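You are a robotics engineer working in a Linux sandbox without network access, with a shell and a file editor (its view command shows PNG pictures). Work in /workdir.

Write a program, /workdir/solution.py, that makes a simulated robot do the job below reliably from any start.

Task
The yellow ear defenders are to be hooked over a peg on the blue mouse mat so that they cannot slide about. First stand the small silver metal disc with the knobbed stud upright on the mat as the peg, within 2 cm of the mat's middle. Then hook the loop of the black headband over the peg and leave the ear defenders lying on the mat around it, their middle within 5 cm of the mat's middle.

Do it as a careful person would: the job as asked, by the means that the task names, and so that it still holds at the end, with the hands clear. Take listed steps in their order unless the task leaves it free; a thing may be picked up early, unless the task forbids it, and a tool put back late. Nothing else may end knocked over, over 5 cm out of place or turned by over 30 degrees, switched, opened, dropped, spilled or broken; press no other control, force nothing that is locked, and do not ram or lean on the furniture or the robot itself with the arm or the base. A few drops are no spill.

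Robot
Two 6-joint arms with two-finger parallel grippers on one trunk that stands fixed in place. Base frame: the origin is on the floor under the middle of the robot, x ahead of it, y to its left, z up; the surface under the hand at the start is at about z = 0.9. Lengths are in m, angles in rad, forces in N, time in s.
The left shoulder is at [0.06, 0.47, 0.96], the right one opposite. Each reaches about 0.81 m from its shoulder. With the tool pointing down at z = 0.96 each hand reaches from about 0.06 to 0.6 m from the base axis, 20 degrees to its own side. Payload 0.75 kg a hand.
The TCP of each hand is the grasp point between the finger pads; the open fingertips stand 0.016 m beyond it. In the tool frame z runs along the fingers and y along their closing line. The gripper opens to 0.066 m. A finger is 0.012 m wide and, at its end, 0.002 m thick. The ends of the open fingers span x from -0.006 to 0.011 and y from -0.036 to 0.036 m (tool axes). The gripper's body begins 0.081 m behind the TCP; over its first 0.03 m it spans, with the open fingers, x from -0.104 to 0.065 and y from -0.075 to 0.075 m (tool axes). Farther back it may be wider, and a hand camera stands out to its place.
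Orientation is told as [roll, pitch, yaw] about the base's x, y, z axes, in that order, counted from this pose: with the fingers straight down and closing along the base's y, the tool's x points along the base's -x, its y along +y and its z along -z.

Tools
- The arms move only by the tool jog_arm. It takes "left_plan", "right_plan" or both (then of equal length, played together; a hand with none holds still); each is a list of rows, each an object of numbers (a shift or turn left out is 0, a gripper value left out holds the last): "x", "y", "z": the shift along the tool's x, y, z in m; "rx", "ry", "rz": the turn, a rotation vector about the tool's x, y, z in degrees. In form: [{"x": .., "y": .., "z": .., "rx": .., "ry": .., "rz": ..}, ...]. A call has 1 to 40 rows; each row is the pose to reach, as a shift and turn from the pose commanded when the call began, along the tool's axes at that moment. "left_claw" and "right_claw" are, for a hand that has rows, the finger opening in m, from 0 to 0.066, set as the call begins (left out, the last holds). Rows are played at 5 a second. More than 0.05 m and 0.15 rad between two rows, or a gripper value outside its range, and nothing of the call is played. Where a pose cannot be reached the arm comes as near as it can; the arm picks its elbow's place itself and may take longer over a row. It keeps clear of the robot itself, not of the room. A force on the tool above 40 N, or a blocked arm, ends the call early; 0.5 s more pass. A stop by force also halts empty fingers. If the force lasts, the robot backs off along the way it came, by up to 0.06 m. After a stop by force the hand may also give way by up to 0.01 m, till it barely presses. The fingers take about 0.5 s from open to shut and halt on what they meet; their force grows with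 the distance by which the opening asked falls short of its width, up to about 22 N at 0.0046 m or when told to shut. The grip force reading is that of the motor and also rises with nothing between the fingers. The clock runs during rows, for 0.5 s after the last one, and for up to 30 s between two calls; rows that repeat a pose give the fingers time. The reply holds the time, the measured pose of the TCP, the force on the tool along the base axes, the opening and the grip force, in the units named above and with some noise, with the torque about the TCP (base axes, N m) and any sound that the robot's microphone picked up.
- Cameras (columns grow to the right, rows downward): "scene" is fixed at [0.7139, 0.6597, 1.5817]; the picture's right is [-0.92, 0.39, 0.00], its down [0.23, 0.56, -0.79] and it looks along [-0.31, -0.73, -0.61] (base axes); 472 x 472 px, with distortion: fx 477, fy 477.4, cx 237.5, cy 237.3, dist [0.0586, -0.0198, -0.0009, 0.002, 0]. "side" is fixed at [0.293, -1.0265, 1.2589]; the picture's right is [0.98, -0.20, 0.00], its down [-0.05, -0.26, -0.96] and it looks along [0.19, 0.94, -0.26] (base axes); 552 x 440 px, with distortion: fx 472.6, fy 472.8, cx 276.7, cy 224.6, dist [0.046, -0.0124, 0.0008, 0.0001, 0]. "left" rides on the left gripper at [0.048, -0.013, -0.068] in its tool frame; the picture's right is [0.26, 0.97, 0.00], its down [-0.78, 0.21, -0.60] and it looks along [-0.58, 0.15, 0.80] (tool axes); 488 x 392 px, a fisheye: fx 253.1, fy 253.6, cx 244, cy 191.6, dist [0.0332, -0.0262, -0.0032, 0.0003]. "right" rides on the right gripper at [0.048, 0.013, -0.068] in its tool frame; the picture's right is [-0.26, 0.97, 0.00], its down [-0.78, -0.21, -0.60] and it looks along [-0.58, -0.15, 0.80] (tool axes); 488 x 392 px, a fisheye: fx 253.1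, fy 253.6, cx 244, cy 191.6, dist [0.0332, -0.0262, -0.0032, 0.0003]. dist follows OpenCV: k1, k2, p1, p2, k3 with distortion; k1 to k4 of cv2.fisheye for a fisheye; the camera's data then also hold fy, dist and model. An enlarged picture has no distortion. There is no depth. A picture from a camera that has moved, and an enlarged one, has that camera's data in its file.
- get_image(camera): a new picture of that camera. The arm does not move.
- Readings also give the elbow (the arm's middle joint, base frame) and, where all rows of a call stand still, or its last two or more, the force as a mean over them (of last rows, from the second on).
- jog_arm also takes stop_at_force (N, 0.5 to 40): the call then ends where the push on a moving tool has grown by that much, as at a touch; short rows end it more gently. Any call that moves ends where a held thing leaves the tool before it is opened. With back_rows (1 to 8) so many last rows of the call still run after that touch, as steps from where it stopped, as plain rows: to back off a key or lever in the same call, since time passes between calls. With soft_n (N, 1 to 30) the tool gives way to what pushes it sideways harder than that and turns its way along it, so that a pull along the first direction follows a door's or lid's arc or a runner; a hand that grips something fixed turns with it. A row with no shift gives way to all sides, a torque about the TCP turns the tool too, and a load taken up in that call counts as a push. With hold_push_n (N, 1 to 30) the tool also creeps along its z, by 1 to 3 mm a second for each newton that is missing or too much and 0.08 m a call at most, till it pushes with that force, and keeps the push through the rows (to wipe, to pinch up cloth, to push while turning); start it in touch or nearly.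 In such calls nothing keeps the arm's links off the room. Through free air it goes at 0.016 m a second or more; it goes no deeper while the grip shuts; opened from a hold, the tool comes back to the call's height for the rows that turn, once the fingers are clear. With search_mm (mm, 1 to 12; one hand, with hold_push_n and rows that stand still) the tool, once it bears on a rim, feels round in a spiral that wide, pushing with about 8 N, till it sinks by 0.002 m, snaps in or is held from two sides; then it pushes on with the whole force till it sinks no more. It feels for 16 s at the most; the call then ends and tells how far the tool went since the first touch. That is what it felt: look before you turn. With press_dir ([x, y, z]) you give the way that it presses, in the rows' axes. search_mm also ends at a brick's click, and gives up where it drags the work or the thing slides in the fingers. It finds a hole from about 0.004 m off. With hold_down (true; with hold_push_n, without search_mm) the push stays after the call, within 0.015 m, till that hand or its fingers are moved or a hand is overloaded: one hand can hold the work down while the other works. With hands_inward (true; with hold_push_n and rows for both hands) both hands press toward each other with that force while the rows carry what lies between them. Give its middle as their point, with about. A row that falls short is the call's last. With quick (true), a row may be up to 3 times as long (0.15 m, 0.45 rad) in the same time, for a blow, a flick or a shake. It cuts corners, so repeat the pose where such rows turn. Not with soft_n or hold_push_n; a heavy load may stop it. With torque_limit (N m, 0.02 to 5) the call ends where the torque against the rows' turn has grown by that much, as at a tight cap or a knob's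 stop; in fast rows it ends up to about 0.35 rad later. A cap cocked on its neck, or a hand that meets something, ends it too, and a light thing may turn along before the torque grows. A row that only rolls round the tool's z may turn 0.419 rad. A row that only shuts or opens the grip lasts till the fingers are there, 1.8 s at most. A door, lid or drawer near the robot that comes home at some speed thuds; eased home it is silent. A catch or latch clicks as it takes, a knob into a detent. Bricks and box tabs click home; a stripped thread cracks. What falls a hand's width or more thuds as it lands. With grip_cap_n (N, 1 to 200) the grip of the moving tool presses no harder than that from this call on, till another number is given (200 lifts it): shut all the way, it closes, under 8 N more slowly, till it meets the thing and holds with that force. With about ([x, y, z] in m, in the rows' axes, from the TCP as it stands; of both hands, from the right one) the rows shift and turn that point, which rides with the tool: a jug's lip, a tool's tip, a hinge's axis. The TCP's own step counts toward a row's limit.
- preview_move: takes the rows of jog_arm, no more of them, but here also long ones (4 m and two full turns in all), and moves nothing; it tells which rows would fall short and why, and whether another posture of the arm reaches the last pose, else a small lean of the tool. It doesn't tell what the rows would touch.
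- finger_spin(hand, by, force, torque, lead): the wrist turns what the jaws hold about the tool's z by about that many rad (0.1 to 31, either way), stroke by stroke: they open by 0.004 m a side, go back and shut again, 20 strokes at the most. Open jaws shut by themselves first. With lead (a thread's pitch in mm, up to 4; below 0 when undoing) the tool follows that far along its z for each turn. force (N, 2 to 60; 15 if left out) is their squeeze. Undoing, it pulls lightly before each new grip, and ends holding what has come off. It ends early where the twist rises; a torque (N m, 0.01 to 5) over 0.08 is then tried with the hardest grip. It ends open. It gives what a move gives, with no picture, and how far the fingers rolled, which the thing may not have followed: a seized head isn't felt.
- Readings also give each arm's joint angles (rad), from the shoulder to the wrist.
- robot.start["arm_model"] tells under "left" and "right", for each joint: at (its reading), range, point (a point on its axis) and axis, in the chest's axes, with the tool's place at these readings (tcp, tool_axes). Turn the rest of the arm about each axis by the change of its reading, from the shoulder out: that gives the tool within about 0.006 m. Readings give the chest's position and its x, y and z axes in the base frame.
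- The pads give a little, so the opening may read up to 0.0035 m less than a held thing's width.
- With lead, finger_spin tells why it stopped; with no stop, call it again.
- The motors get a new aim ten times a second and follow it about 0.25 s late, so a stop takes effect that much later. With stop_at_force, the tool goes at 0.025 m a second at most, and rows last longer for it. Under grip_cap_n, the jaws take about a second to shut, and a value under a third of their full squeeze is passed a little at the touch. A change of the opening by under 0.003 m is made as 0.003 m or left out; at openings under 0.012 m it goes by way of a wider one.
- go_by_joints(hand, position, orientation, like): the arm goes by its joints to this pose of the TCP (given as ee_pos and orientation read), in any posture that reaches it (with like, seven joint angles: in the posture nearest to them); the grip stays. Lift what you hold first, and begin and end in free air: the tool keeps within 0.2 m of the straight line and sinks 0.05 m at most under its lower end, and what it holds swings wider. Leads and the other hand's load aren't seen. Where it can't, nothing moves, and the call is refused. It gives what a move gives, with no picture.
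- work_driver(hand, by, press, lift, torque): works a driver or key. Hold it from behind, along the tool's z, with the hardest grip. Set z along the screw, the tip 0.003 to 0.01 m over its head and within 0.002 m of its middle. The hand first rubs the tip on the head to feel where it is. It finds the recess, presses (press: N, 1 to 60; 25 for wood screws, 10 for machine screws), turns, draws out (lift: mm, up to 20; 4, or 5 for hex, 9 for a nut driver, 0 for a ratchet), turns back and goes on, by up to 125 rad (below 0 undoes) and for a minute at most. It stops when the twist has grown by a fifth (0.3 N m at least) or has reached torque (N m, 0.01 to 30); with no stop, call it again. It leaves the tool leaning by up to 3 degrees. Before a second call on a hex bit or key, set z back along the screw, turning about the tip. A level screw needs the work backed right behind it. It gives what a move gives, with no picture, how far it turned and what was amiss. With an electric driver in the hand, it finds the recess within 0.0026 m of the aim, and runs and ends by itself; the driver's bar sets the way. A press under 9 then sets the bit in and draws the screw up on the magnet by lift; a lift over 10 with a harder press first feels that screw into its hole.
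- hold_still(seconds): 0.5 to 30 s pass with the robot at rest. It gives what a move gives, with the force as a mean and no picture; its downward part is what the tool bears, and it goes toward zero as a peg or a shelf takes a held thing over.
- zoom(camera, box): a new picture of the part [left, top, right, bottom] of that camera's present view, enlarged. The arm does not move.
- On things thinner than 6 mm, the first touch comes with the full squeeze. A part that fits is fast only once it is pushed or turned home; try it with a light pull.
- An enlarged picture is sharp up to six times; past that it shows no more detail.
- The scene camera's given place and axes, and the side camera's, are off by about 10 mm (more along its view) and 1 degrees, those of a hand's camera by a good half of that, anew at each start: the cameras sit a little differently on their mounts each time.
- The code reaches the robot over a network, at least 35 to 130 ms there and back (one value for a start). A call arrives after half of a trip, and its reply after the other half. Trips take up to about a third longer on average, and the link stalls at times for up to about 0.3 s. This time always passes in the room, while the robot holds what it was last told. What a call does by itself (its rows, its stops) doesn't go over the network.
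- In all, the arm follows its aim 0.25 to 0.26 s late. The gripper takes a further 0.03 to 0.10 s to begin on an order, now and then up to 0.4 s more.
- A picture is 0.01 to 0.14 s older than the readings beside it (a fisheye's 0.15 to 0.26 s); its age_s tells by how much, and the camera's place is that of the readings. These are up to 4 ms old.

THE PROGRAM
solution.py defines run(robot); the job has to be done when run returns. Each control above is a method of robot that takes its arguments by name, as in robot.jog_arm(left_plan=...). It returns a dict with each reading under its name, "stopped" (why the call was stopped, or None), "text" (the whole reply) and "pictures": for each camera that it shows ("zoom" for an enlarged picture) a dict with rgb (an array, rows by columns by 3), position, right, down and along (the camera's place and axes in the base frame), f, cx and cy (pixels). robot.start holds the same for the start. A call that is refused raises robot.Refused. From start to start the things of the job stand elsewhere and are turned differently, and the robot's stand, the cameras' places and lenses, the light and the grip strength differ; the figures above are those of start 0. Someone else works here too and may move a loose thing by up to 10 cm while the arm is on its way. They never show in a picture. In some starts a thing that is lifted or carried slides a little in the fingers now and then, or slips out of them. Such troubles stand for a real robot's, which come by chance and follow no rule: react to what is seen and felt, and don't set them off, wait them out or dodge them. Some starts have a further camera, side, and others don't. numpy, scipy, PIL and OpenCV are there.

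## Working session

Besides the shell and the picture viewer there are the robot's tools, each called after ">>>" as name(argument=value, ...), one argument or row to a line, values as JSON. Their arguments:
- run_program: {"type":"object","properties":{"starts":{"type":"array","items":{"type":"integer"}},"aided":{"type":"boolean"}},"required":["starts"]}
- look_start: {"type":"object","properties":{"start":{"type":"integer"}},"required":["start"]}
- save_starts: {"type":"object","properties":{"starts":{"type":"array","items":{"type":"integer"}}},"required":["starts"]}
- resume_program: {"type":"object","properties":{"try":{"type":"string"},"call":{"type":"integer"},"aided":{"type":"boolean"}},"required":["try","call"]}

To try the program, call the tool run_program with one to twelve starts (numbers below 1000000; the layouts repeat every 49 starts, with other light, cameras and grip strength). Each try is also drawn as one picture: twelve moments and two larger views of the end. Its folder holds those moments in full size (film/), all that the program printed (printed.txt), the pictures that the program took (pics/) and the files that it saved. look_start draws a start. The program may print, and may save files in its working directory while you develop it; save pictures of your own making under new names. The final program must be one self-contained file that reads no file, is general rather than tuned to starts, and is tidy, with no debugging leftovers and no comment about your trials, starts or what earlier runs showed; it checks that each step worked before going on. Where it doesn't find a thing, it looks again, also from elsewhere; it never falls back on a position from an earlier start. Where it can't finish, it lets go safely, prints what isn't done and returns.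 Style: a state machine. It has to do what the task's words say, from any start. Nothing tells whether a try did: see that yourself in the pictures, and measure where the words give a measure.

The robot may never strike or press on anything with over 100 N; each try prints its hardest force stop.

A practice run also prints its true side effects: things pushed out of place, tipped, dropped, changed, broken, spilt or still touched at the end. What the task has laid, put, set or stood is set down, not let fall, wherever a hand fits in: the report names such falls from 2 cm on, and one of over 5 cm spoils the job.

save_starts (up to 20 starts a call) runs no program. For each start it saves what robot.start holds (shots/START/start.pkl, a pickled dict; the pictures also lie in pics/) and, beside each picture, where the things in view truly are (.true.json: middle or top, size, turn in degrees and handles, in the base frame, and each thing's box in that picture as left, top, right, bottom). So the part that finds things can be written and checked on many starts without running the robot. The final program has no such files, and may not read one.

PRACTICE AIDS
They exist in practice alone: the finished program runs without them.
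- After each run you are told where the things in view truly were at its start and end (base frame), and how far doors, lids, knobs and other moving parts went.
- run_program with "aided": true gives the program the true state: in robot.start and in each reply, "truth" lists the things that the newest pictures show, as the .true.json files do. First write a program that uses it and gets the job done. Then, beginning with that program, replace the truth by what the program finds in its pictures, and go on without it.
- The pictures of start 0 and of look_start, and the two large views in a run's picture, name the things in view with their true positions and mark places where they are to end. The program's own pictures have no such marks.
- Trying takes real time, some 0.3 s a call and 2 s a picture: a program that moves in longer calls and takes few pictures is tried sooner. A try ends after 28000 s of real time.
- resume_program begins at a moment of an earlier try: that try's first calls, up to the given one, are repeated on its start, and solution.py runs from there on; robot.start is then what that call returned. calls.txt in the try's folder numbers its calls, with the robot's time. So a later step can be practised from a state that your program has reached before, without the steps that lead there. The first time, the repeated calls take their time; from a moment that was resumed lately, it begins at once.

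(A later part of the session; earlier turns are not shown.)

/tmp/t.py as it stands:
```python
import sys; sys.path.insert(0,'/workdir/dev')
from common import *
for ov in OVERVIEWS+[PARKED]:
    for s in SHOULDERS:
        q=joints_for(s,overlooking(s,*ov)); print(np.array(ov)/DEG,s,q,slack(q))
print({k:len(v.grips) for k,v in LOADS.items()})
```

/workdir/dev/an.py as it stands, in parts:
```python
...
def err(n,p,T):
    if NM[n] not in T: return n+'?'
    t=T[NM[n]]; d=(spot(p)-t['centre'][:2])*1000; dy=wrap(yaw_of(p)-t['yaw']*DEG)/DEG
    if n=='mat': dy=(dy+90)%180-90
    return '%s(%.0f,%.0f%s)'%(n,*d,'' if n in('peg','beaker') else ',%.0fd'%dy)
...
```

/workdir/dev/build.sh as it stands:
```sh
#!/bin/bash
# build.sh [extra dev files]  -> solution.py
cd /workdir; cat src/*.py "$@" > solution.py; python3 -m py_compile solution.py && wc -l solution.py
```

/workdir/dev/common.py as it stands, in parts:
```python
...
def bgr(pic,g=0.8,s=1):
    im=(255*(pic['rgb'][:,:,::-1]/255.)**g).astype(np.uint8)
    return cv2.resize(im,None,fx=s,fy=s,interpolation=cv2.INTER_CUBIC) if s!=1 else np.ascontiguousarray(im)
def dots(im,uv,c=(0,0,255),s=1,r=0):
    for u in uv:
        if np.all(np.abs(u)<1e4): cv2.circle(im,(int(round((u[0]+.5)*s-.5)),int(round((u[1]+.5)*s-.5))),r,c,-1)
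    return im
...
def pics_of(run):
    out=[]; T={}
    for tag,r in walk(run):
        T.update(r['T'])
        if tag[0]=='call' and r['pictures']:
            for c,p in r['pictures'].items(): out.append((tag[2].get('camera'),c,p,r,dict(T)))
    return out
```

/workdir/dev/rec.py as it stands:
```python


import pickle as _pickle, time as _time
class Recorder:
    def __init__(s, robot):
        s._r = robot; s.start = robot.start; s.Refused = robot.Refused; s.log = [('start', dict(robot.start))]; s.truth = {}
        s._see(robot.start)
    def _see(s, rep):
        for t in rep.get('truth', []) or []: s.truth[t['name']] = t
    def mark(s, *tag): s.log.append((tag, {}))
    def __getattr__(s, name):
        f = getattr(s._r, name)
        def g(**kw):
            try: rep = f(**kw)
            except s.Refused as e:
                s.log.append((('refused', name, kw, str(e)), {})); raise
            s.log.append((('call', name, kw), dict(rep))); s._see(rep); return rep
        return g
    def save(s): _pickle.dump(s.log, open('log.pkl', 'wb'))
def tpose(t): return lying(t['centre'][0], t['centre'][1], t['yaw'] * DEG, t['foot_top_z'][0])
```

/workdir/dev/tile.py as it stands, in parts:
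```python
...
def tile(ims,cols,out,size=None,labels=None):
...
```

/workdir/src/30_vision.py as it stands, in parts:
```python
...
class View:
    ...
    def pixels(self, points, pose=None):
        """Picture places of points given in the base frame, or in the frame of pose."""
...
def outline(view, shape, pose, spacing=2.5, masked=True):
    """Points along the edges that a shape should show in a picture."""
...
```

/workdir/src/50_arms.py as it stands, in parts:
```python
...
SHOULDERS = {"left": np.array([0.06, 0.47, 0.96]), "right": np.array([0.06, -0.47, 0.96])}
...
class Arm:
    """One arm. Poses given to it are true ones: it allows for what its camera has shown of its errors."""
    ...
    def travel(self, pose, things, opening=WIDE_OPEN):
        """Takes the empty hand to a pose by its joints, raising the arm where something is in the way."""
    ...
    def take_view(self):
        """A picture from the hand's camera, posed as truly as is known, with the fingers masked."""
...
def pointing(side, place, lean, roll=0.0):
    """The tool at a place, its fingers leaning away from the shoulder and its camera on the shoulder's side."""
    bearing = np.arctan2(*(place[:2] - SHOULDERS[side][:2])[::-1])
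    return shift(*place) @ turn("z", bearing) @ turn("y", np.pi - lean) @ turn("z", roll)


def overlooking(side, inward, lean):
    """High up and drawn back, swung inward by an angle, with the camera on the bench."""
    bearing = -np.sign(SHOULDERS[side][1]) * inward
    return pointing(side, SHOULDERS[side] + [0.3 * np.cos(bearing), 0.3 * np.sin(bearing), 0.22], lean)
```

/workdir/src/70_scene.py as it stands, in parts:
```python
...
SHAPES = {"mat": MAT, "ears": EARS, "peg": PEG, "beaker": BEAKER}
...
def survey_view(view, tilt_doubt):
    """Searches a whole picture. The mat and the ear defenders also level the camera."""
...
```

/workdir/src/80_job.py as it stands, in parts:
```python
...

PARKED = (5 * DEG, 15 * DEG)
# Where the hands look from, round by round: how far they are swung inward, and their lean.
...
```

>>> run_program(
  starts=[2,4,5,6,7,8,9,10],
  aided=true,
)

```text
start 2: the program ran to its end; ended at 138 s after 73 calls; force stops 0; side effects: none; picture: runs/011_start2/film.png
truly, at the start (base frame, m): pull-off dolly middle [0.333, -0.162, 0.922], turned 63.0 degrees; mouse mat middle [0.584, -0.165, 0.902], turned -7.0 degrees; ear defenders middle [0.311, 0.107, 0.941], turned 61.0 degrees; gravel cup middle [0.45, 0.326, 0.955], turned 0.0 degrees; analyser bench front third drawer middle [0.419, -0.29, 0.768], slid to 0.0 (shut 0.0, open 0.38)
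truly, at the end (base frame, m): pull-off dolly middle [0.585, -0.165, 0.926], turned 46.0 degrees; mouse mat middle [0.584, -0.165, 0.902], turned -7.0 degrees; ear defenders middle [0.608, -0.159, 0.945], turned 93.0 degrees; gravel cup middle [0.45, 0.326, 0.955], turned 0.0 degrees; computer mouse middle [0.55, -0.6, 0.919], turned -90.0 degrees; analyser bench front second drawer middle [0.419, 0.39, 0.768], slid to 0.0 (shut 0.0, open 0.38)
truly, parts that move: analyser bench front third drawer slides from 0 (shut) to 380 (open) mm: 0 at the start, 0 to 0 on the way, 0 at the end; analyser bench front second drawer slides from 0 (shut) to 380 (open) mm: 0 at the start, 0 to 0 on the way, 0 at the end
pick_up: stopped in row 4 (right hand): the held thing left the tool; the commanded pose is now the measured one
done: the ear defenders lie on the mat, hooked over the peg

start 4: the program ran to its end; ended at 202 s after 110 calls; force stops 0; side effects: none; picture: runs/011_start4/film.png
truly, at the start (base frame, m): pull-off dolly middle [0.31, -0.04, 0.922], turned -57.0 degrees; mouse mat middle [0.534, -0.229, 0.902], turned -159.0 degrees; ear defenders middle [0.358, 0.203, 0.941], turned 15.0 degrees; analyser bench front third drawer middle [0.469, -0.19, 0.768], slid to 0.0 (shut 0.0, open 0.38)
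truly, at the end (base frame, m): pull-off dolly middle [0.535, -0.226, 0.926], turned -69.0 degrees; mouse mat middle [0.534, -0.229, 0.902], turned -159.0 degrees; ear defenders middle [0.571, -0.221, 0.945], turned 87.0 degrees; gravel cup middle [0.5, 0.431, 0.955], turned 0.0 degrees; computer mouse middle [0.6, -0.5, 0.919], turned -90.0 degrees; ink pad middle [0.46, 0.7, 0.908], turned -90.0 degrees; analyser bench front second drawer middle [0.469, 0.49, 0.768], slid to 0.0 (shut 0.0, open 0.38)
truly, parts that move: analyser bench front third drawer slides from 0 (shut) to 380 (open) mm: 0 at the start, 0 to 0 on the way, 0 at the end; analyser bench front second drawer slides from 0 (shut) to 380 (open) mm: 0 at the start, 0 to 0 on the way, 0 at the end
pick_up: stopped in row 4 (right hand): the held thing left the tool; the commanded pose is now the measured one
convey: the right arm does not reach there
done: the ear defenders lie on the mat, hooked over the peg

start 5: the program ran to its end; ended at 150 s after 81 calls; force stops 0; side effects: none; picture: runs/011_start5/film.png
truly, at the start (base frame, m): pull-off dolly middle [0.359, 0.022, 0.922], turned 169.0 degrees; mouse mat middle [0.619, -0.153, 0.902], turned -174.0 degrees; ear defenders middle [0.652, 0.259, 0.941], turned 6.0 degrees; analyser bench front third drawer middle [0.419, -0.09, 0.768], slid to 0.0 (shut 0.0, open 0.38)
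truly, at the end (base frame, m): pull-off dolly middle [0.622, -0.152, 0.926], turned 136.0 degrees; mouse mat middle [0.619, -0.153, 0.902], turned -174.0 degrees; ear defenders middle [0.64, -0.169, 0.945], turned 28.0 degrees; computer mouse middle [0.55, -0.4, 0.919], turned -90.0 degrees; gravel cup middle [0.614, 0.476, 0.955], turned 1.0 degrees; analyser bench front second drawer middle [0.419, 0.59, 0.768], slid to 0.0 (shut 0.0, open 0.38); ink pad middle [0.41, 0.8, 0.908], turned -90.0 degrees
truly, parts that move: analyser bench front third drawer slides from 0 (shut) to 380 (open) mm: 0 at the start, 0 to 0 on the way, 0 at the end; analyser bench front second drawer slides from 0 (shut) to 380 (open) mm: 0 at the start, 0 to 0 on the way, 0 at the end; particle analyser catch drawer slides from 0 (shut) to 220 (open) mm: 0 at the start, 0 to 0 on the way, 0 at the end
done: the ear defenders lie on the mat, hooked over the peg

start 6: the program ran to its end; ended at 155 s after 80 calls; force stops 0; side effects: none; picture: runs/011_start6/film.png
truly, at the start (base frame, m): pull-off dolly middle [0.301, 0.08, 0.922], turned 43.0 degrees; mouse mat middle [0.415, -0.294, 0.902], turned 7.0 degrees; ear defenders middle [0.497, 0.167, 0.941], turned 126.0 degrees; gravel cup middle [0.419, 0.37, 0.955], turned 0.0 degrees; analyser bench front third drawer middle [0.419, -0.19, 0.768], slid to 0.0 (shut 0.0, open 0.38)
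truly, at the end (base frame, m): pull-off dolly middle [0.415, -0.293, 0.926], turned 27.0 degrees; mouse mat middle [0.415, -0.294, 0.902], turned 7.0 degrees; ear defenders middle [0.445, -0.282, 0.945], turned 107.0 degrees; gravel cup middle [0.419, 0.37, 0.955], turned 0.0 degrees; computer mouse middle [0.55, -0.5, 0.919], turned -90.0 degrees; ink pad middle [0.41, 0.7, 0.908], turned -90.0 degrees
truly, parts that move: analyser bench front third drawer slides from 0 (shut) to 380 (open) mm: 0 at the start, 0 to 0 on the way, 0 at the end; analyser bench front second drawer slides from 0 (shut) to 380 (open) mm: 0 at the start, 0 to 0 on the way, 0 at the end
done: the ear defenders lie on the mat, hooked over the peg

start 7: the program ran to its end; ended at 107 s after 58 calls; force stops 0; side effects: none; picture: runs/011_start7/film.png
truly, at the start (base frame, m): pull-off dolly middle [0.408, -0.096, 0.922], turned 42.0 degrees; mouse mat middle [0.503, -0.323, 0.902], turned -170.0 degrees; ear defenders middle [0.42, 0.159, 0.941], turned 177.0 degrees; analyser bench front third drawer middle [0.469, -0.19, 0.768], slid to 0.0 (shut 0.0, open 0.38); gravel cup middle [0.5, 0.336, 0.955], turned 0.0 degrees; computer mouse middle [0.6, -0.5, 0.919], turned -90.0 degrees
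truly, at the end (base frame, m): pull-off dolly middle [0.502, -0.321, 0.926], turned 40.0 degrees; mouse mat middle [0.503, -0.323, 0.902], turned -169.0 degrees; ear defenders middle [0.532, -0.301, 0.945], turned 120.0 degrees; gravel cup middle [0.5, 0.336, 0.955], turned 0.0 degrees; computer mouse middle [0.6, -0.5, 0.919], turned -90.0 degrees; ink pad middle [0.46, 0.7, 0.908], turned -90.0 degrees
truly, parts that move: analyser bench front third drawer slides from 0 (shut) to 380 (open) mm: 0 at the start, 0 to 0 on the way, 0 at the end; analyser bench front second drawer slides from 0 (shut) to 380 (open) mm: 0 at the start, 0 to 0 on the way, 0 at the end
done: the ear defenders lie on the mat, hooked over the peg

start 8: the program ran to its end; ended at 246 s after 138 calls; force stops 1, the hardest at 40 N; side effects: gravel cup was pushed out of place; picture: runs/011_start8/film.png
truly, at the start (base frame, m): pull-off dolly middle [0.461, 0.128, 0.922], turned -132.0 degrees; mouse mat middle [0.633, -0.159, 0.902], turned 54.0 degrees; ear defenders middle [0.679, 0.28, 0.941], turned -16.0 degrees; ink pad middle [0.56, 0.75, 0.908], turned -90.0 degrees; rubber stamp middle [0.52, 0.9, 0.939], turned -90.0 degrees; gravel cup middle [0.6, 0.501, 0.955], turned 0.0 degrees; analyser bench front second drawer middle [0.569, 0.54, 0.768], slid to 0.0 (shut 0.0, open 0.38)
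truly, at the end (base frame, m): pull-off dolly middle [0.632, -0.157, 0.926], turned -154.0 degrees; mouse mat middle [0.633, -0.159, 0.902], turned 54.0 degrees; ear defenders middle [0.627, -0.185, 0.945], turned -14.0 degrees; gravel cup middle [0.517, 0.537, 0.955], turned 8.0 degrees; computer mouse middle [0.7, -0.45, 0.919], turned -90.0 degrees
truly, parts that move: analyser bench front second drawer slides from 0 (shut) to 380 (open) mm: 0 at the start, 0 to 0 on the way, 0 at the end; analyser bench front third drawer slides from 0 (shut) to 380 (open) mm: 0 at the start, 0 to 0 on the way, 0 at the end
approach: the peg has been moved
approach: stopped in row 2 (left hand): the force on the tool passed its limit at 40 N (the readings are from after the stop); the
done: the ear defenders lie on the mat, hooked over the peg

start 9: the program ran to its end; ended at 138 s after 78 calls; force stops 0; side effects: none; picture: runs/011_start9/film.png
truly, at the start (base frame, m): pull-off dolly middle [0.286, -0.126, 0.922], turned 103.0 degrees; mouse mat middle [0.513, -0.233, 0.902], turned -4.0 degrees; ear defenders middle [0.457, 0.197, 0.941], turned -25.0 degrees; gravel cup middle [0.414, 0.37, 0.955], turned 0.0 degrees; analyser bench front third drawer middle [0.419, -0.19, 0.768], slid to 0.0 (shut 0.0, open 0.38)
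truly, at the end (base frame, m): pull-off dolly middle [0.513, -0.232, 0.926], turned 103.0 degrees; mouse mat middle [0.513, -0.233, 0.902], turned -4.0 degrees; ear defenders middle [0.533, -0.232, 0.945], turned 74.0 degrees; gravel cup middle [0.414, 0.37, 0.955], turned 0.0 degrees; computer mouse middle [0.55, -0.5, 0.919], turned -90.0 degrees; ink pad middle [0.41, 0.7, 0.908], turned -90.0 degrees
truly, parts that move: analyser bench front third drawer slides from 0 (shut) to 380 (open) mm: 0 at the start, 0 to 0 on the way, 0 at the end; analyser bench front second drawer slides from 0 (shut) to 380 (open) mm: 0 at the start, 0 to 0 on the way, 0 at the end
set_down: stopped in row 4 (right hand): the held thing left the tool; the commanded pose is now the measured one
done: the ear defenders lie on the mat, hooked over the peg

start 10: the program ran to its end; ended at 120 s after 66 calls; force stops 0; side effects: none; picture: runs/011_start10/film.png
truly, at the start (base frame, m): pull-off dolly middle [0.26, -0.307, 0.922], turned 26.0 degrees; mouse mat middle [0.569, -0.258, 0.902], turned 152.0 degrees; ear defenders middle [0.461, 0.063, 0.941], turned -101.0 degrees; computer mouse middle [0.55, -0.5, 0.919], turned -90.0 degrees; gravel cup middle [0.45, 0.245, 0.955], turned 0.0 degrees; ink pad middle [0.41, 0.7, 0.908], turned -90.0 degrees; rubber stamp middle [0.37, 0.85, 0.939], turned -90.0 degrees
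truly, at the end (base frame, m): pull-off dolly middle [0.57, -0.259, 0.926], turned 27.0 degrees; mouse mat middle [0.569, -0.258, 0.902], turned 152.0 degrees; ear defenders middle [0.553, -0.24, 0.945], turned -122.0 degrees; gravel cup middle [0.45, 0.245, 0.955], turned 0.0 degrees; computer mouse middle [0.55, -0.5, 0.919], turned -90.0 degrees
truly, parts that move: analyser bench front third drawer slides from 0 (shut) to 380 (open) mm: 0 at the start, 0 to 0 on the way, 0 at the end; analyser bench front second drawer slides from 0 (shut) to 380 (open) mm: 0 at the start, 0 to 0 on the way, 0 at the end; particle analyser catch drawer slides from 0 (shut) to 220 (open) mm: 0 at the start, 0 to 0 on the way, 0 at the end
approach: the peg has been moved
done: the ear defenders lie on the mat, hooked over the peg
```

```bash
cd /workdir; python3 dev/an.py runs/011_start8 | cut -c1-150 | head -90; echo; python3 dev/an.py runs/011_start5 | grep -E "beaker|APPR"
```

```text
c0 t0 cpu0 SURVEY None 
c4 t12 cpu7 INSPECT None mat(18,-12,-2d) ears(-6,-17,-1d) peg(-10,-13)
     c7 r mat(10,-2,-2d) tilt [-2.  -2.6  0.7] rise 5
c7 t18 cpu7 LOCATE peg 
     c10 l peg(-5,-8) tilt [ 1.3  0.7 -0.1] rise 1
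     c10 l ears(-11,-25,-5d) tilt [ 1.3  0.7 -0.1] rise 1
c10 t25 cpu8 PLAN peg 
c10 t25 cpu9 LOCATE peg 
     c13 r peg(8,-1) tilt [-2.2 -2.1  0.8] rise 4
     c13 r ears(10,-6,-1d) tilt [-2.2 -2.1  0.8] rise 4
c13 t35 cpu9 PLAN peg 
c13 t35 cpu10 APPROACH peg left phi -179 lean 27 tw 0 final False
     c16 l peg(-7,-9) tilt [0.9 0.4 0.1] rise 1
c16 t44 cpu11 RECOVER peg 
c16 t44 cpu11 INSPECT peg mat(10,-2,-2d) ears(10,-6,-1d) peg(-7,-9)
     c19 r mat(8,-2,-2d) tilt [-2.4 -2.2  0.9] rise 6
c19 t52 cpu11 LOCATE peg 
     c22 l peg(-2,-7) tilt [0.8 0.6 0.2] rise 1
     c22 l ears(8,-13,-2d) tilt [0.8 0.6 0.2] rise 1
c22 t58 cpu12 PLAN peg 
c22 t58 cpu13 APPROACH peg left phi -179 lean 27 tw 0 final False
     c24 l peg(-2,-2) tilt [0.2 0.7 0.4] rise -2
     c29 l peg(2,-4) tilt [0.7 0.2 0.2] rise 1
     c31 l peg(1,-3) tilt [0.7 0.5 0.2] rise -0
c32 t70 cpu14 PICK_UP peg 
     c35 held True peg(2,-3) tilt 0/0 low 22/21 w 0.0488
c35 t74 cpu14 CONVEY peg sag 0
     c37 held True peg(0,-4) tilt 0/0 low 20/19 w 0.0488
c37 t80 cpu14 SET_DOWN peg sag 0
c40 t84 cpu14 LET_GO peg true low 0.9
c42 t88 cpu14 LOCATE peg 
     c45 r peg(9,-1) tilt [-2.7 -2.1  1. ] rise 5
c45 t96 cpu14 PLAN peg 
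c45 t96 cpu16 APPROACH peg right phi -178 lean 36 tw 0 final True
     c47 r peg(1,1) tilt [-2.6 -1.3  0.8] rise 4
     c49 r peg(1,2) tilt [-2.4 -0.6  0.6] rise 5
     c52 r peg(3,4) tilt [-2.2 -2.   0.6] rise 5
c53 t107 cpu17 PICK_UP peg 
     c56 held True peg(2,3) tilt 1/1 low 17/17 w 0.0488
c56 t110 cpu18 CONVEY peg sag 0
     c58 held True peg(3,4) tilt 1/0 low 24/23 w 0.0488
     c58 r mat(3,5,0d) tilt [-2.5 -2.   0.8] rise 6
c58 t117 cpu18 SET_DOWN peg sag 0
c61 t120 cpu18 LET_GO peg true low 0.904
c63 t125 cpu18 INSPECT peg mat(3,5,0d) ears(8,-13,-2d) peg(3,5)
     c65 r mat(7,-2,-1d) tilt [-2.6 -2.1  0.8] rise 6
     c65 r peg(8,-1) tilt [-2.6 -2.1  0.8] rise 6
c65 t127 cpu19 LOCATE ears 
     c68 l ears(3,-8,-3d) tilt [0.8 0.3 0.2] rise 2
c68 t134 cpu19 PLAN ears 
c68 t134 cpu20 APPROACH ears left phi -20 lean 21 tw 21 final False
     c70 l ears(-3,-2,-3d) tilt [ 0.4  1.7 -0.2] rise 2
   call 74 STOP stopped in row 2 (left hand): the force on the tool passed its limit at 40 N (the readings are from after the stop); the commanded pos
c74 t143 cpu20 RECOVER ears 
c75 t145 cpu20 INSPECT ears mat(7,-2,-1d) ears(-3,-2,-3d) peg(8,-1)
     c78 r mat(7,-2,-2d) tilt [-2.6 -2.1  0.8] rise 6
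     c78 r peg(8,-1) tilt [-2.6 -2.1  0.8] rise 6
c78 t152 cpu21 LOCATE ears 
     c81 l ears(3,-7,-2d) tilt [ 0.5  0.5 -0.2] rise 2
c81 t159 cpu21 PLAN ears 
c81 t159 cpu22 APPROACH ears left phi -20 lean 21 tw 21 final False
     c83 l ears(-2,-2,-3d) tilt [ 0.3  1.7 -0.6] rise 1
     c88 l ears(-1,-1,-3d) tilt [ 0.4  1.5 -0.6] rise 1
     c91 l ears(-1,-0,-2d) tilt [ 0.7  1.6 -0.7] rise -0
c95 t175 cpu23 PICK_UP ears 
     c99 held True ears(2,-8,0d) tilt 9/10 low 31/24 w 0.0105
c99 t179 cpu23 CONVEY ears sag 0
     c101 held False ears(-8,-8,-9d) tilt 1/14 low 26/5 w 0.0094
c101 t185 cpu24 SET_DOWN ears sag 0
c107 t193 cpu24 LET_GO ears true low 0.89
c109 t197 cpu24 LOCATE ears 
     c112 r ears(10,-3,-2d) tilt [-2.2 -2.3  0.7] rise 5
c112 t206 cpu24 PLAN ears 
c112 t206 cpu26 APPROACH ears right phi -41 lean 32 tw 17 final True
     c114 r ears(1,2,0d) tilt [-2.  -1.7  0.7] rise 7
     c117 r ears(-0,3,0d) tilt [-2.1 -1.7  0.7] rise 6
     c120 r ears(-1,3,0d) tilt [-2.3 -1.4  0.9] rise 6
c120 t216 cpu26 PICK_UP ears 
     c124 held True ears(5,3,0d) tilt 6/6 low 30/25 w 0.0109
c124 t221 cpu27 CONVEY ears sag 0
     c126 held True ears(11,7,2d) tilt 11/13 low 47/28 w 0.0109
     c126 r mat(7,2,1d) tilt [-2.3 -1.3  0.9] rise 5
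     c126 r peg NOT SEEN tilt [-2.3 -1.3  0.9] rise 5
     c128 held True ears(10,8,2d) tilt 11/12 low 35/18 w 0.0109
     c128 r mat(5,4,-0d) tilt [-2.1 -1.3  0.8] rise 5
     c128 r peg NOT SEEN tilt [-2.1 -1.3  0.8] rise 5
c128 t229 cpu27 SET_DOWN ears sag 0
c133 t236 cpu27 LET_GO ears true low 0.898
c135 t240 cpu27 INSPECT ears mat(5,4,-0d) ears(3,2,-1d) peg(5,5)
     c137 r mat(8,-2,-2d) tilt [-2.5 -2.   0.9] rise 6

c13 t36 cpu13 APPROACH peg right phi -179 lean 36 tw 0 final True
c35 t74 cpu19 APPROACH ears left phi -19 lean 11 tw 21 final False
c58 t113 cpu22 APPROACH ears right phi -40 lean 22 tw 17 final True
```

View /workdir/runs/011_start8/film.png

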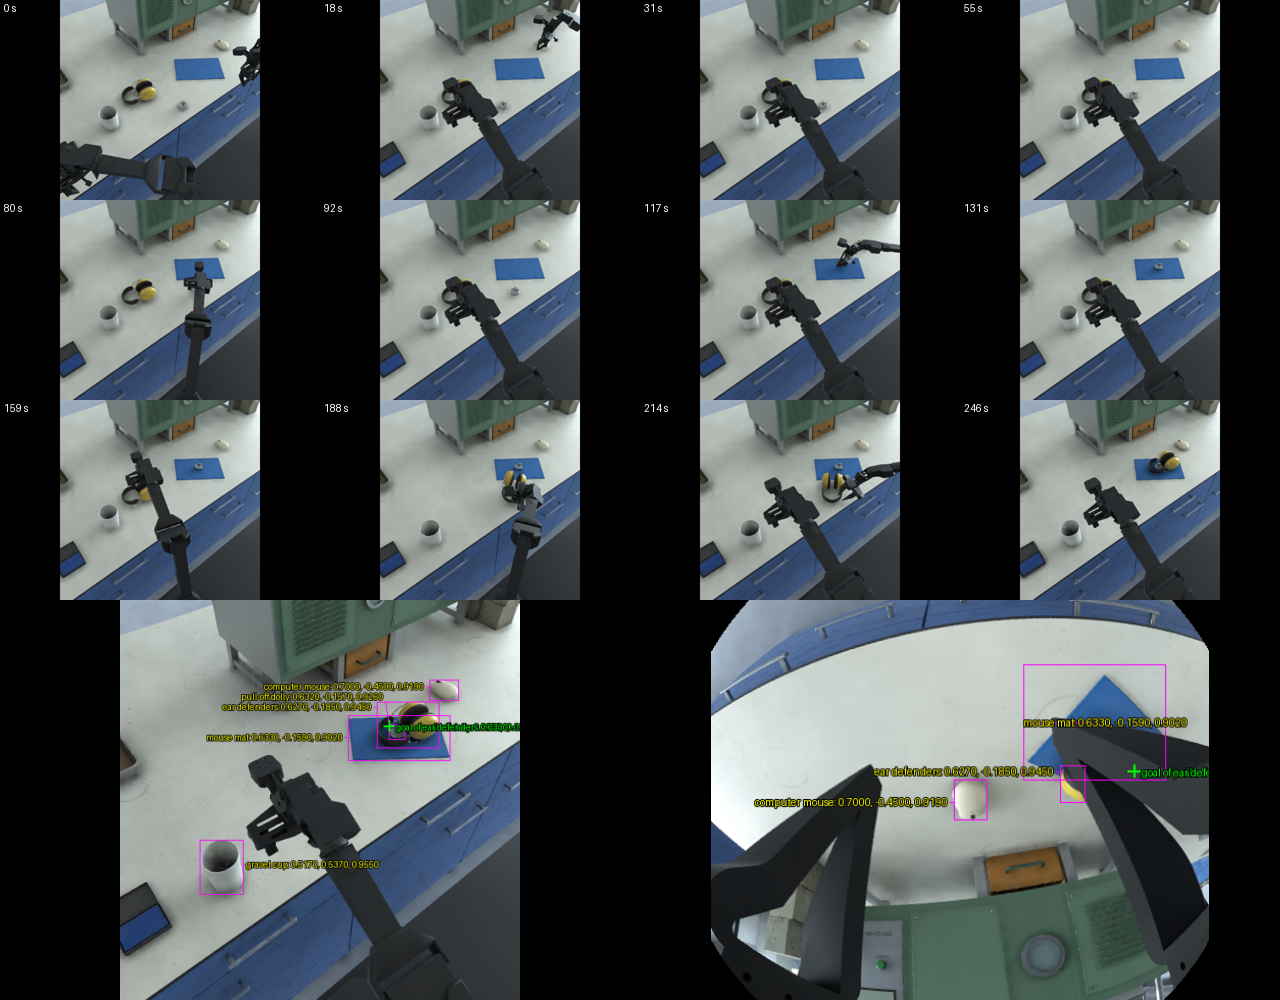

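```bash
cd /workdir; cat > dev/t_bk.py <<'E'
from an import *
ims=[];lab=[]
for run in sys.argv[1:]:
    P=pics_of(run); T=P[-1][4]
    for _,_,_,_,Tk in P:
        if 'gravel cup' in Tk: T=Tk; break
    cam,c,p,r,_=[q for q in P if q[1]=='left'][0]
    a=Arm(None,r,'left'); a.call=lambda *x,**k:{'pictures':{'left':p}}
    v=a.take_view(); t0=time.time(); f=survey_view(v,0.07); im=bgr(p)
    out=run[-7:]+' '+' '.join(err(n,o[0].pose,T)+'%.2f'%o[0].score for n,o in f.items())
    for n,o in f.items(): dots(im,v.pixels(outline(v,SHAPES[n],o[0].pose).points,o[0].pose),(0,255,0))
    print(out,'%.1fs'%(time.time()-t0)); ims.append(im); lab.append(run[-7:])
tile(ims,4,'pics/t.png',(366,294),labels=lab)
E
cd dev; python3 t_bk.py $(cd ..; ls -d runs/010* runs/011*)
```

```text
_start0 ears(6,-12,-2d)0.91 peg(-2,-2)0.76 beaker(12,-9)0.99 1.8s
_start1 ears(15,-4,1d)0.83 beaker(11,1)0.84 1.7s
_start3 mat(22,-22,-3d)0.94 ears(7,-13,-2d)0.89 1.5s
start10 ears(23,-4,5d)0.82 peg(577,981)0.60 beaker(14,-2)1.00 1.9s
_start2 mat(-19,-11,-1d)0.85 ears(-7,-11,-3d)0.85 peg(-17,-21)0.75 beaker(4,-12)0.88 2.2s
_start4 ears(-10,-13,-3d)0.87 1.6s
_start5 ears(20,37,5d)0.96 peg(43,11)0.85 1.5s
_start6 ears(1,-8,-2d)0.95 peg(-2,-5)0.62 beaker(5,-4)0.91 1.9s
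_start7 ears(1,-5,-2d)0.93 peg(-8,-7)0.77 beaker(9,-7)0.99 1.5s
_start8 ears(5,-16,-2d)0.93 1.4s
_start9 ears(3,-10,-1d)0.92 beaker(9,-5)0.78 1.2s
```

View /workdir/pics/t.png

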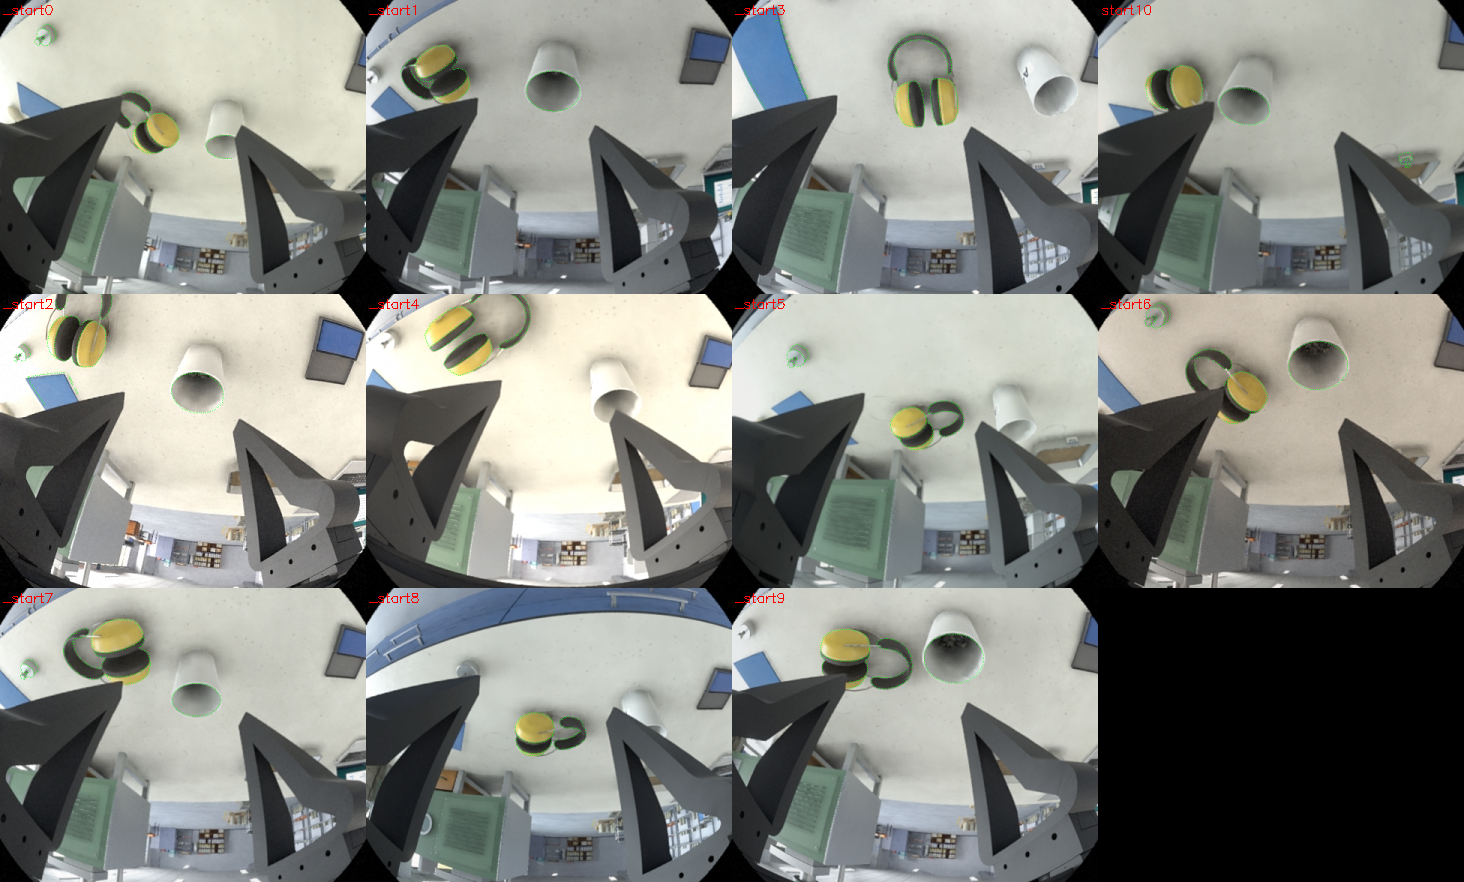

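```bash
cd /workdir; for s in 4 2 9; do echo "== $s"; python3 dev/an.py runs/011_start$s | cut -c1-110 | grep -E "held|STOP|APPR|RECOV|CONVEY|LET_GO|SET_D"; done; python3 dev/an.py runs/011_start8 99 101 126 128 70 83
```

```text
== 4
c9 t21 cpu11 APPROACH peg right phi 179 lean 15 tw 0 final True
   call 17 STOP stopped in row 4 (right hand): the held thing left the tool; the commanded pose is now the mea
c17 t36 cpu12 RECOVER peg 
c18 t38 cpu12 LET_GO peg true low 0.901
c24 t48 cpu16 APPROACH peg right phi 179 lean 15 tw 0 final True
     c34 held True peg(3,0) tilt 0/0 low 23/22 w 0.0493
c34 t64 cpu18 CONVEY peg sag 0
     c36 held True peg(2,1) tilt 1/1 low 26/25 w 0.0493
c36 t70 cpu18 SET_DOWN peg sag 0
c39 t74 cpu18 LET_GO peg true low 0.904
c46 t87 cpu23 APPROACH ears left phi 3 lean 0 tw 10 final False
     c55 held True ears(-2,1,0d) tilt 8/7 low 12/4 w 0.0101
c55 t102 cpu23 CONVEY ears sag 13
     c57 held True ears(-10,2,-1d) tilt 13/13 low 9/-5 w 0.012
c57 t109 cpu24 SET_DOWN ears sag 28
c60 t115 cpu24 LET_GO ears true low 0.899
c65 t128 cpu28 APPROACH ears right phi -17 lean 0 tw 21 final True
     c75 held True ears(10,6,3d) tilt 6/5 low 34/29 w 0.0109
c75 t143 cpu29 CONVEY ears sag 0
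c75 t143 cpu29 RECOVER ears 
c76 t145 cpu29 SET_DOWN ears sag 0
c80 t149 cpu29 LET_GO ears true low 0.896
c86 t160 cpu34 APPROACH ears right phi -17 lean 0 tw 21 final True
     c97 held True ears(10,6,3d) tilt 6/5 low 30/26 w 0.0109
c97 t176 cpu35 CONVEY ears sag 0
     c99 held True ears(3,8,3d) tilt 6/6 low 41/32 w 0.0109
     c101 held True ears(-6,10,3d) tilt 15/15 low 30/14 w 0.0109
c101 t185 cpu36 SET_DOWN ears sag 0
c105 t191 cpu36 LET_GO ears true low 0.899
== 2
c9 t20 cpu10 APPROACH peg right phi -179 lean 27 tw 0 final True
   call 17 STOP stopped in row 4 (right hand): the held thing left the tool; the commanded pose is now the mea
c17 t35 cpu12 RECOVER peg 
c18 t36 cpu12 LET_GO peg true low 0.9
c24 t46 cpu16 APPROACH peg right phi -179 lean 27 tw 0 final True
     c34 held True peg(3,-2) tilt 0/0 low 21/20 w 0.0482
c34 t61 cpu17 CONVEY peg sag 0
     c36 held True peg(4,-2) tilt 1/1 low 28/27 w 0.0482
c36 t67 cpu17 SET_DOWN peg sag 0
c39 t71 cpu17 LET_GO peg true low 0.904
c49 t96 cpu27 APPROACH ears right phi -21 lean 32 tw 21 final True
     c61 held True ears(7,-4,-3d) tilt 8/8 low 29/23 w 0.0116
c61 t112 cpu28 CONVEY ears sag 0
     c63 held True ears(7,-4,-4d) tilt 8/10 low 36/26 w 0.0116
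     c65 held True ears(-5,4,-1d) tilt 14/14 low 36/21 w 0.0116
c65 t120 cpu29 SET_DOWN ears sag 0
c68 t126 cpu29 LET_GO ears true low 0.896
== 9
c9 t20 cpu11 APPROACH peg right phi 177 lean 0 tw 0 final True
     c19 held True peg(3,-1) tilt 2/2 low 22/21 w 0.0489
c19 t34 cpu12 CONVEY peg sag 0
     c21 held True peg(2,0) tilt 1/3 low 29/28 w 0.0489
c21 t41 cpu12 SET_DOWN peg sag 0
c26 t47 cpu12 LET_GO peg true low 0.904
c33 t58 cpu17 APPROACH ears left phi 22 lean 0 tw 9 final False
     c44 held True ears(0,4,-2d) tilt 4/6 low 22/12 w 0.0096
c44 t74 cpu18 CONVEY ears sag 4
     c46 held True ears(-2,4,-4d) tilt 6/6 low 20/16 w 0.0096
c46 t81 cpu18 SET_DOWN ears sag 8
c51 t87 cpu18 LET_GO ears true low 0.897
c56 t98 cpu23 APPROACH ears right phi -19 lean 11 tw 21 final True
     c66 held True ears(4,2,1d) tilt 6/6 low 0/-5 w 0.0114
c66 t114 cpu24 CONVEY ears sag 10
     c68 held True ears(-11,10,2d) tilt 25/26 low 10/-10 w 0.0102
     c70 held True ears(-13,10,2d) tilt 29/29 low 19/1 w 0.0102
c70 t123 cpu25 SET_DOWN ears sag 30
   call 73 STOP stopped in row 4 (right hand): the held thing left the tool; the commanded pose is now the mea
c73 t128 cpu25 RECOVER ears 
c74 t129 cpu25 LET_GO ears true low 0.904
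```

View /workdir/pics/t.png

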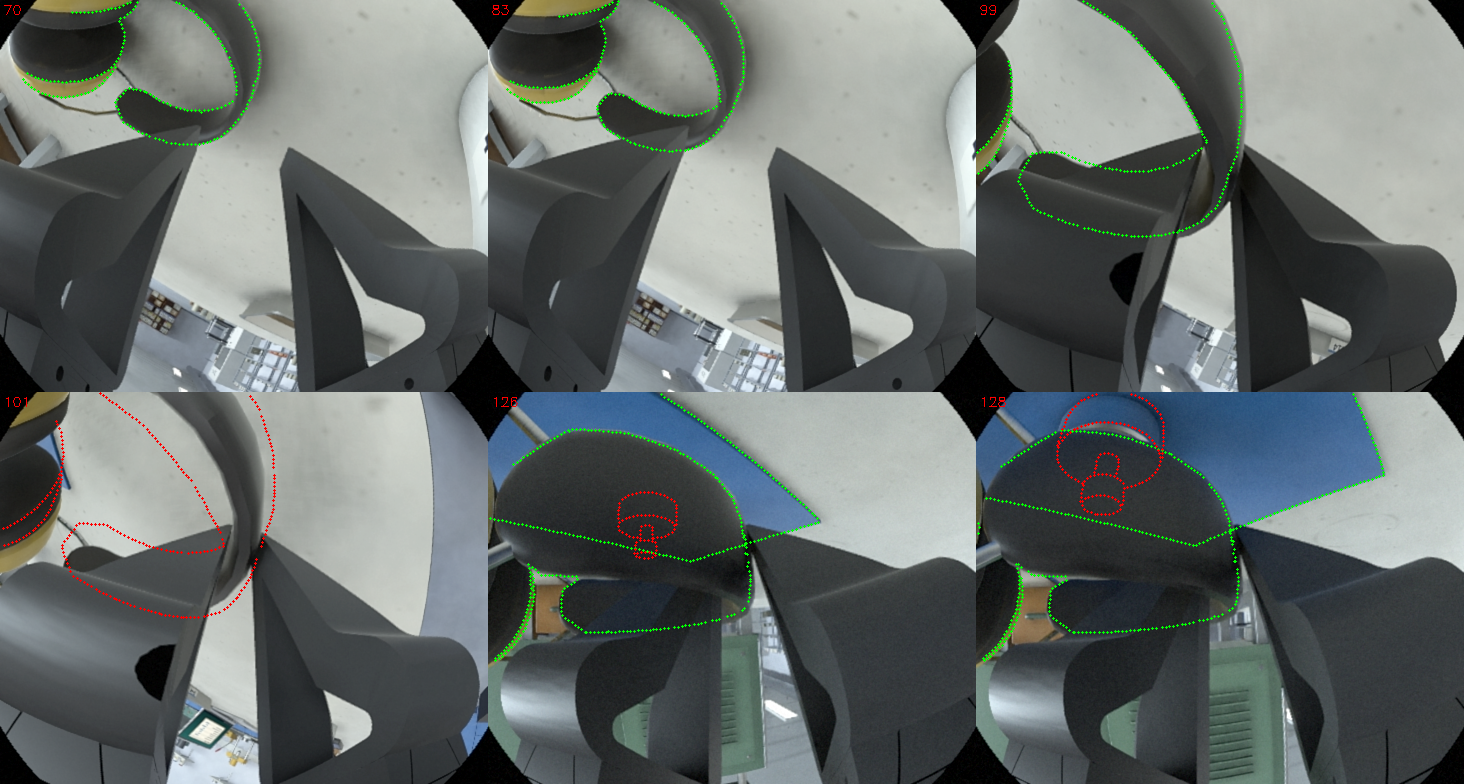

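```bash
cd /workdir; python3 - <<'E'
p='src/50_arms.py'; s=open(p).read()
a=s.index('def overlooking(')
s=s[:a]+'''def overlooking(side, inward, reach, height, lean):
    """High over the bench with the camera on it; the place is told from the shoulder, swung inward by an angle."""
    bearing = -np.sign(SHOULDERS[side][1]) * inward
    return pointing(side, SHOULDERS[side] + [reach * np.cos(bearing), reach * np.sin(bearing), height], lean)
'''
open(p,'w').write(s)
p='src/80_job.py'; s=open(p).read()
a=s.index('PARKED ='); b=s.index('MOVED =')
s=s[:a]+'''PARKED = (0.1, 0.3, 0.22, 0.26)
OVERVIEWS = [(0.3, 0.33, 0.25, 0.3), (0.15, 0.4, 0.28, 0.47), (-0.15, 0.33, 0.25, 0.22), (0.6, 0.39, 0.27, 0.42),
             (0.8, 0.3, 0.22, 0.05), (0.3, 0.25, 0.22, 0.0)]
'''+s[b:]
open(p,'w').write(s)
E
python3 /tmp/t.py | grep left
cat > dev/e8.py <<'E'

def run(robot):
    r=Recorder(robot); R=dict(r.start)
    try:
        A={h:Arm(r,R,h) for h in SHOULDERS}
        A['right'].travel(overlooking('right',*PARKED),{})
        for ov in OVERVIEWS[:4]:
            A['left'].travel(overlooking('left',*ov),{}); A['left'].take_view()
    finally: r.save()
E
dev/build.sh dev/rec.py dev/e8.py
```

```text
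[17.19 18.91 14.32 17.19] left [-0.3  -0.19  1.29  0.    1.74  0.  ] 0.3415438462535674
[ 8.59 22.92 16.04 26.93] left [-0.15 -0.02  1.04  0.    1.65 -0.  ] 0.42740610451855
[-8.59 18.91 14.32 12.61] left [ 0.15 -0.13  1.21 -0.    1.84  0.  ] 0.24345300564701233
[34.38 22.35 15.47 24.06] left [-0.6  -0.03  1.08  0.    1.68  0.  ] 0.40277043989410655
[45.84 17.19 12.61  2.86] left [-0.8  -0.15  1.34  0.    1.91 -0.  ] 0.16881191246639604
[17.19 14.32 12.61  0.  ] left [-0.3  -0.28  1.46  0.    1.97 -0.  ] 0.11455469030863852
[ 5.73 17.19 12.61 14.9 ] left [-0.1  -0.3   1.5  -0.    1.68  0.  ] 0.39735749917554486
1410 solution.py
```

```bash
cd /workdir; python3 - <<'E'
p='src/80_job.py'; s=open(p).read()
s=s.replace("[(0.3, 0.33, 0.25, 0.3), (0.15, 0.4, 0.28, 0.47), (-0.15, 0.33, 0.25, 0.22), (0.6, 0.39, 0.27, 0.42),","[(0.3, 0.35, 0.3, 0.33), (0.1, 0.44, 0.31, 0.5), (-0.15, 0.34, 0.28, 0.26), (0.6, 0.41, 0.3, 0.45),")
open(p,'w').write(s)
E
python3 /tmp/t.py | grep left; dev/build.sh dev/rec.py dev/e8.py
```

```text
[17.19 20.05 17.19 18.91] left [-0.3  -0.03  0.92  0.    1.92 -0.  ] 0.1633417831061219
[ 5.73 25.21 17.76 28.65] left [-0.1   0.23  0.57  0.    1.83 -0.  ] 0.05305835857362329
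[-8.59 19.48 16.04 14.9 ] left [ 0.15 -0.06  1.03 -0.    1.91  0.  ] 0.16563446751756694
[34.38 23.49 17.19 25.78] left [-0.6  0.1  0.8  0.   1.8 -0. ] 0.27747999859003036
[45.84 17.19 12.61  2.86] left [-0.8  -0.15  1.34  0.    1.91 -0.  ] 0.16881191246639604
[17.19 14.32 12.61  0.  ] left [-0.3  -0.28  1.46  0.    1.97 -0.  ] 0.11455469030863852
[ 5.73 17.19 12.61 14.9 ] left [-0.1  -0.3   1.5  -0.    1.68  0.  ] 0.39735749917554486
1410 solution.py
```

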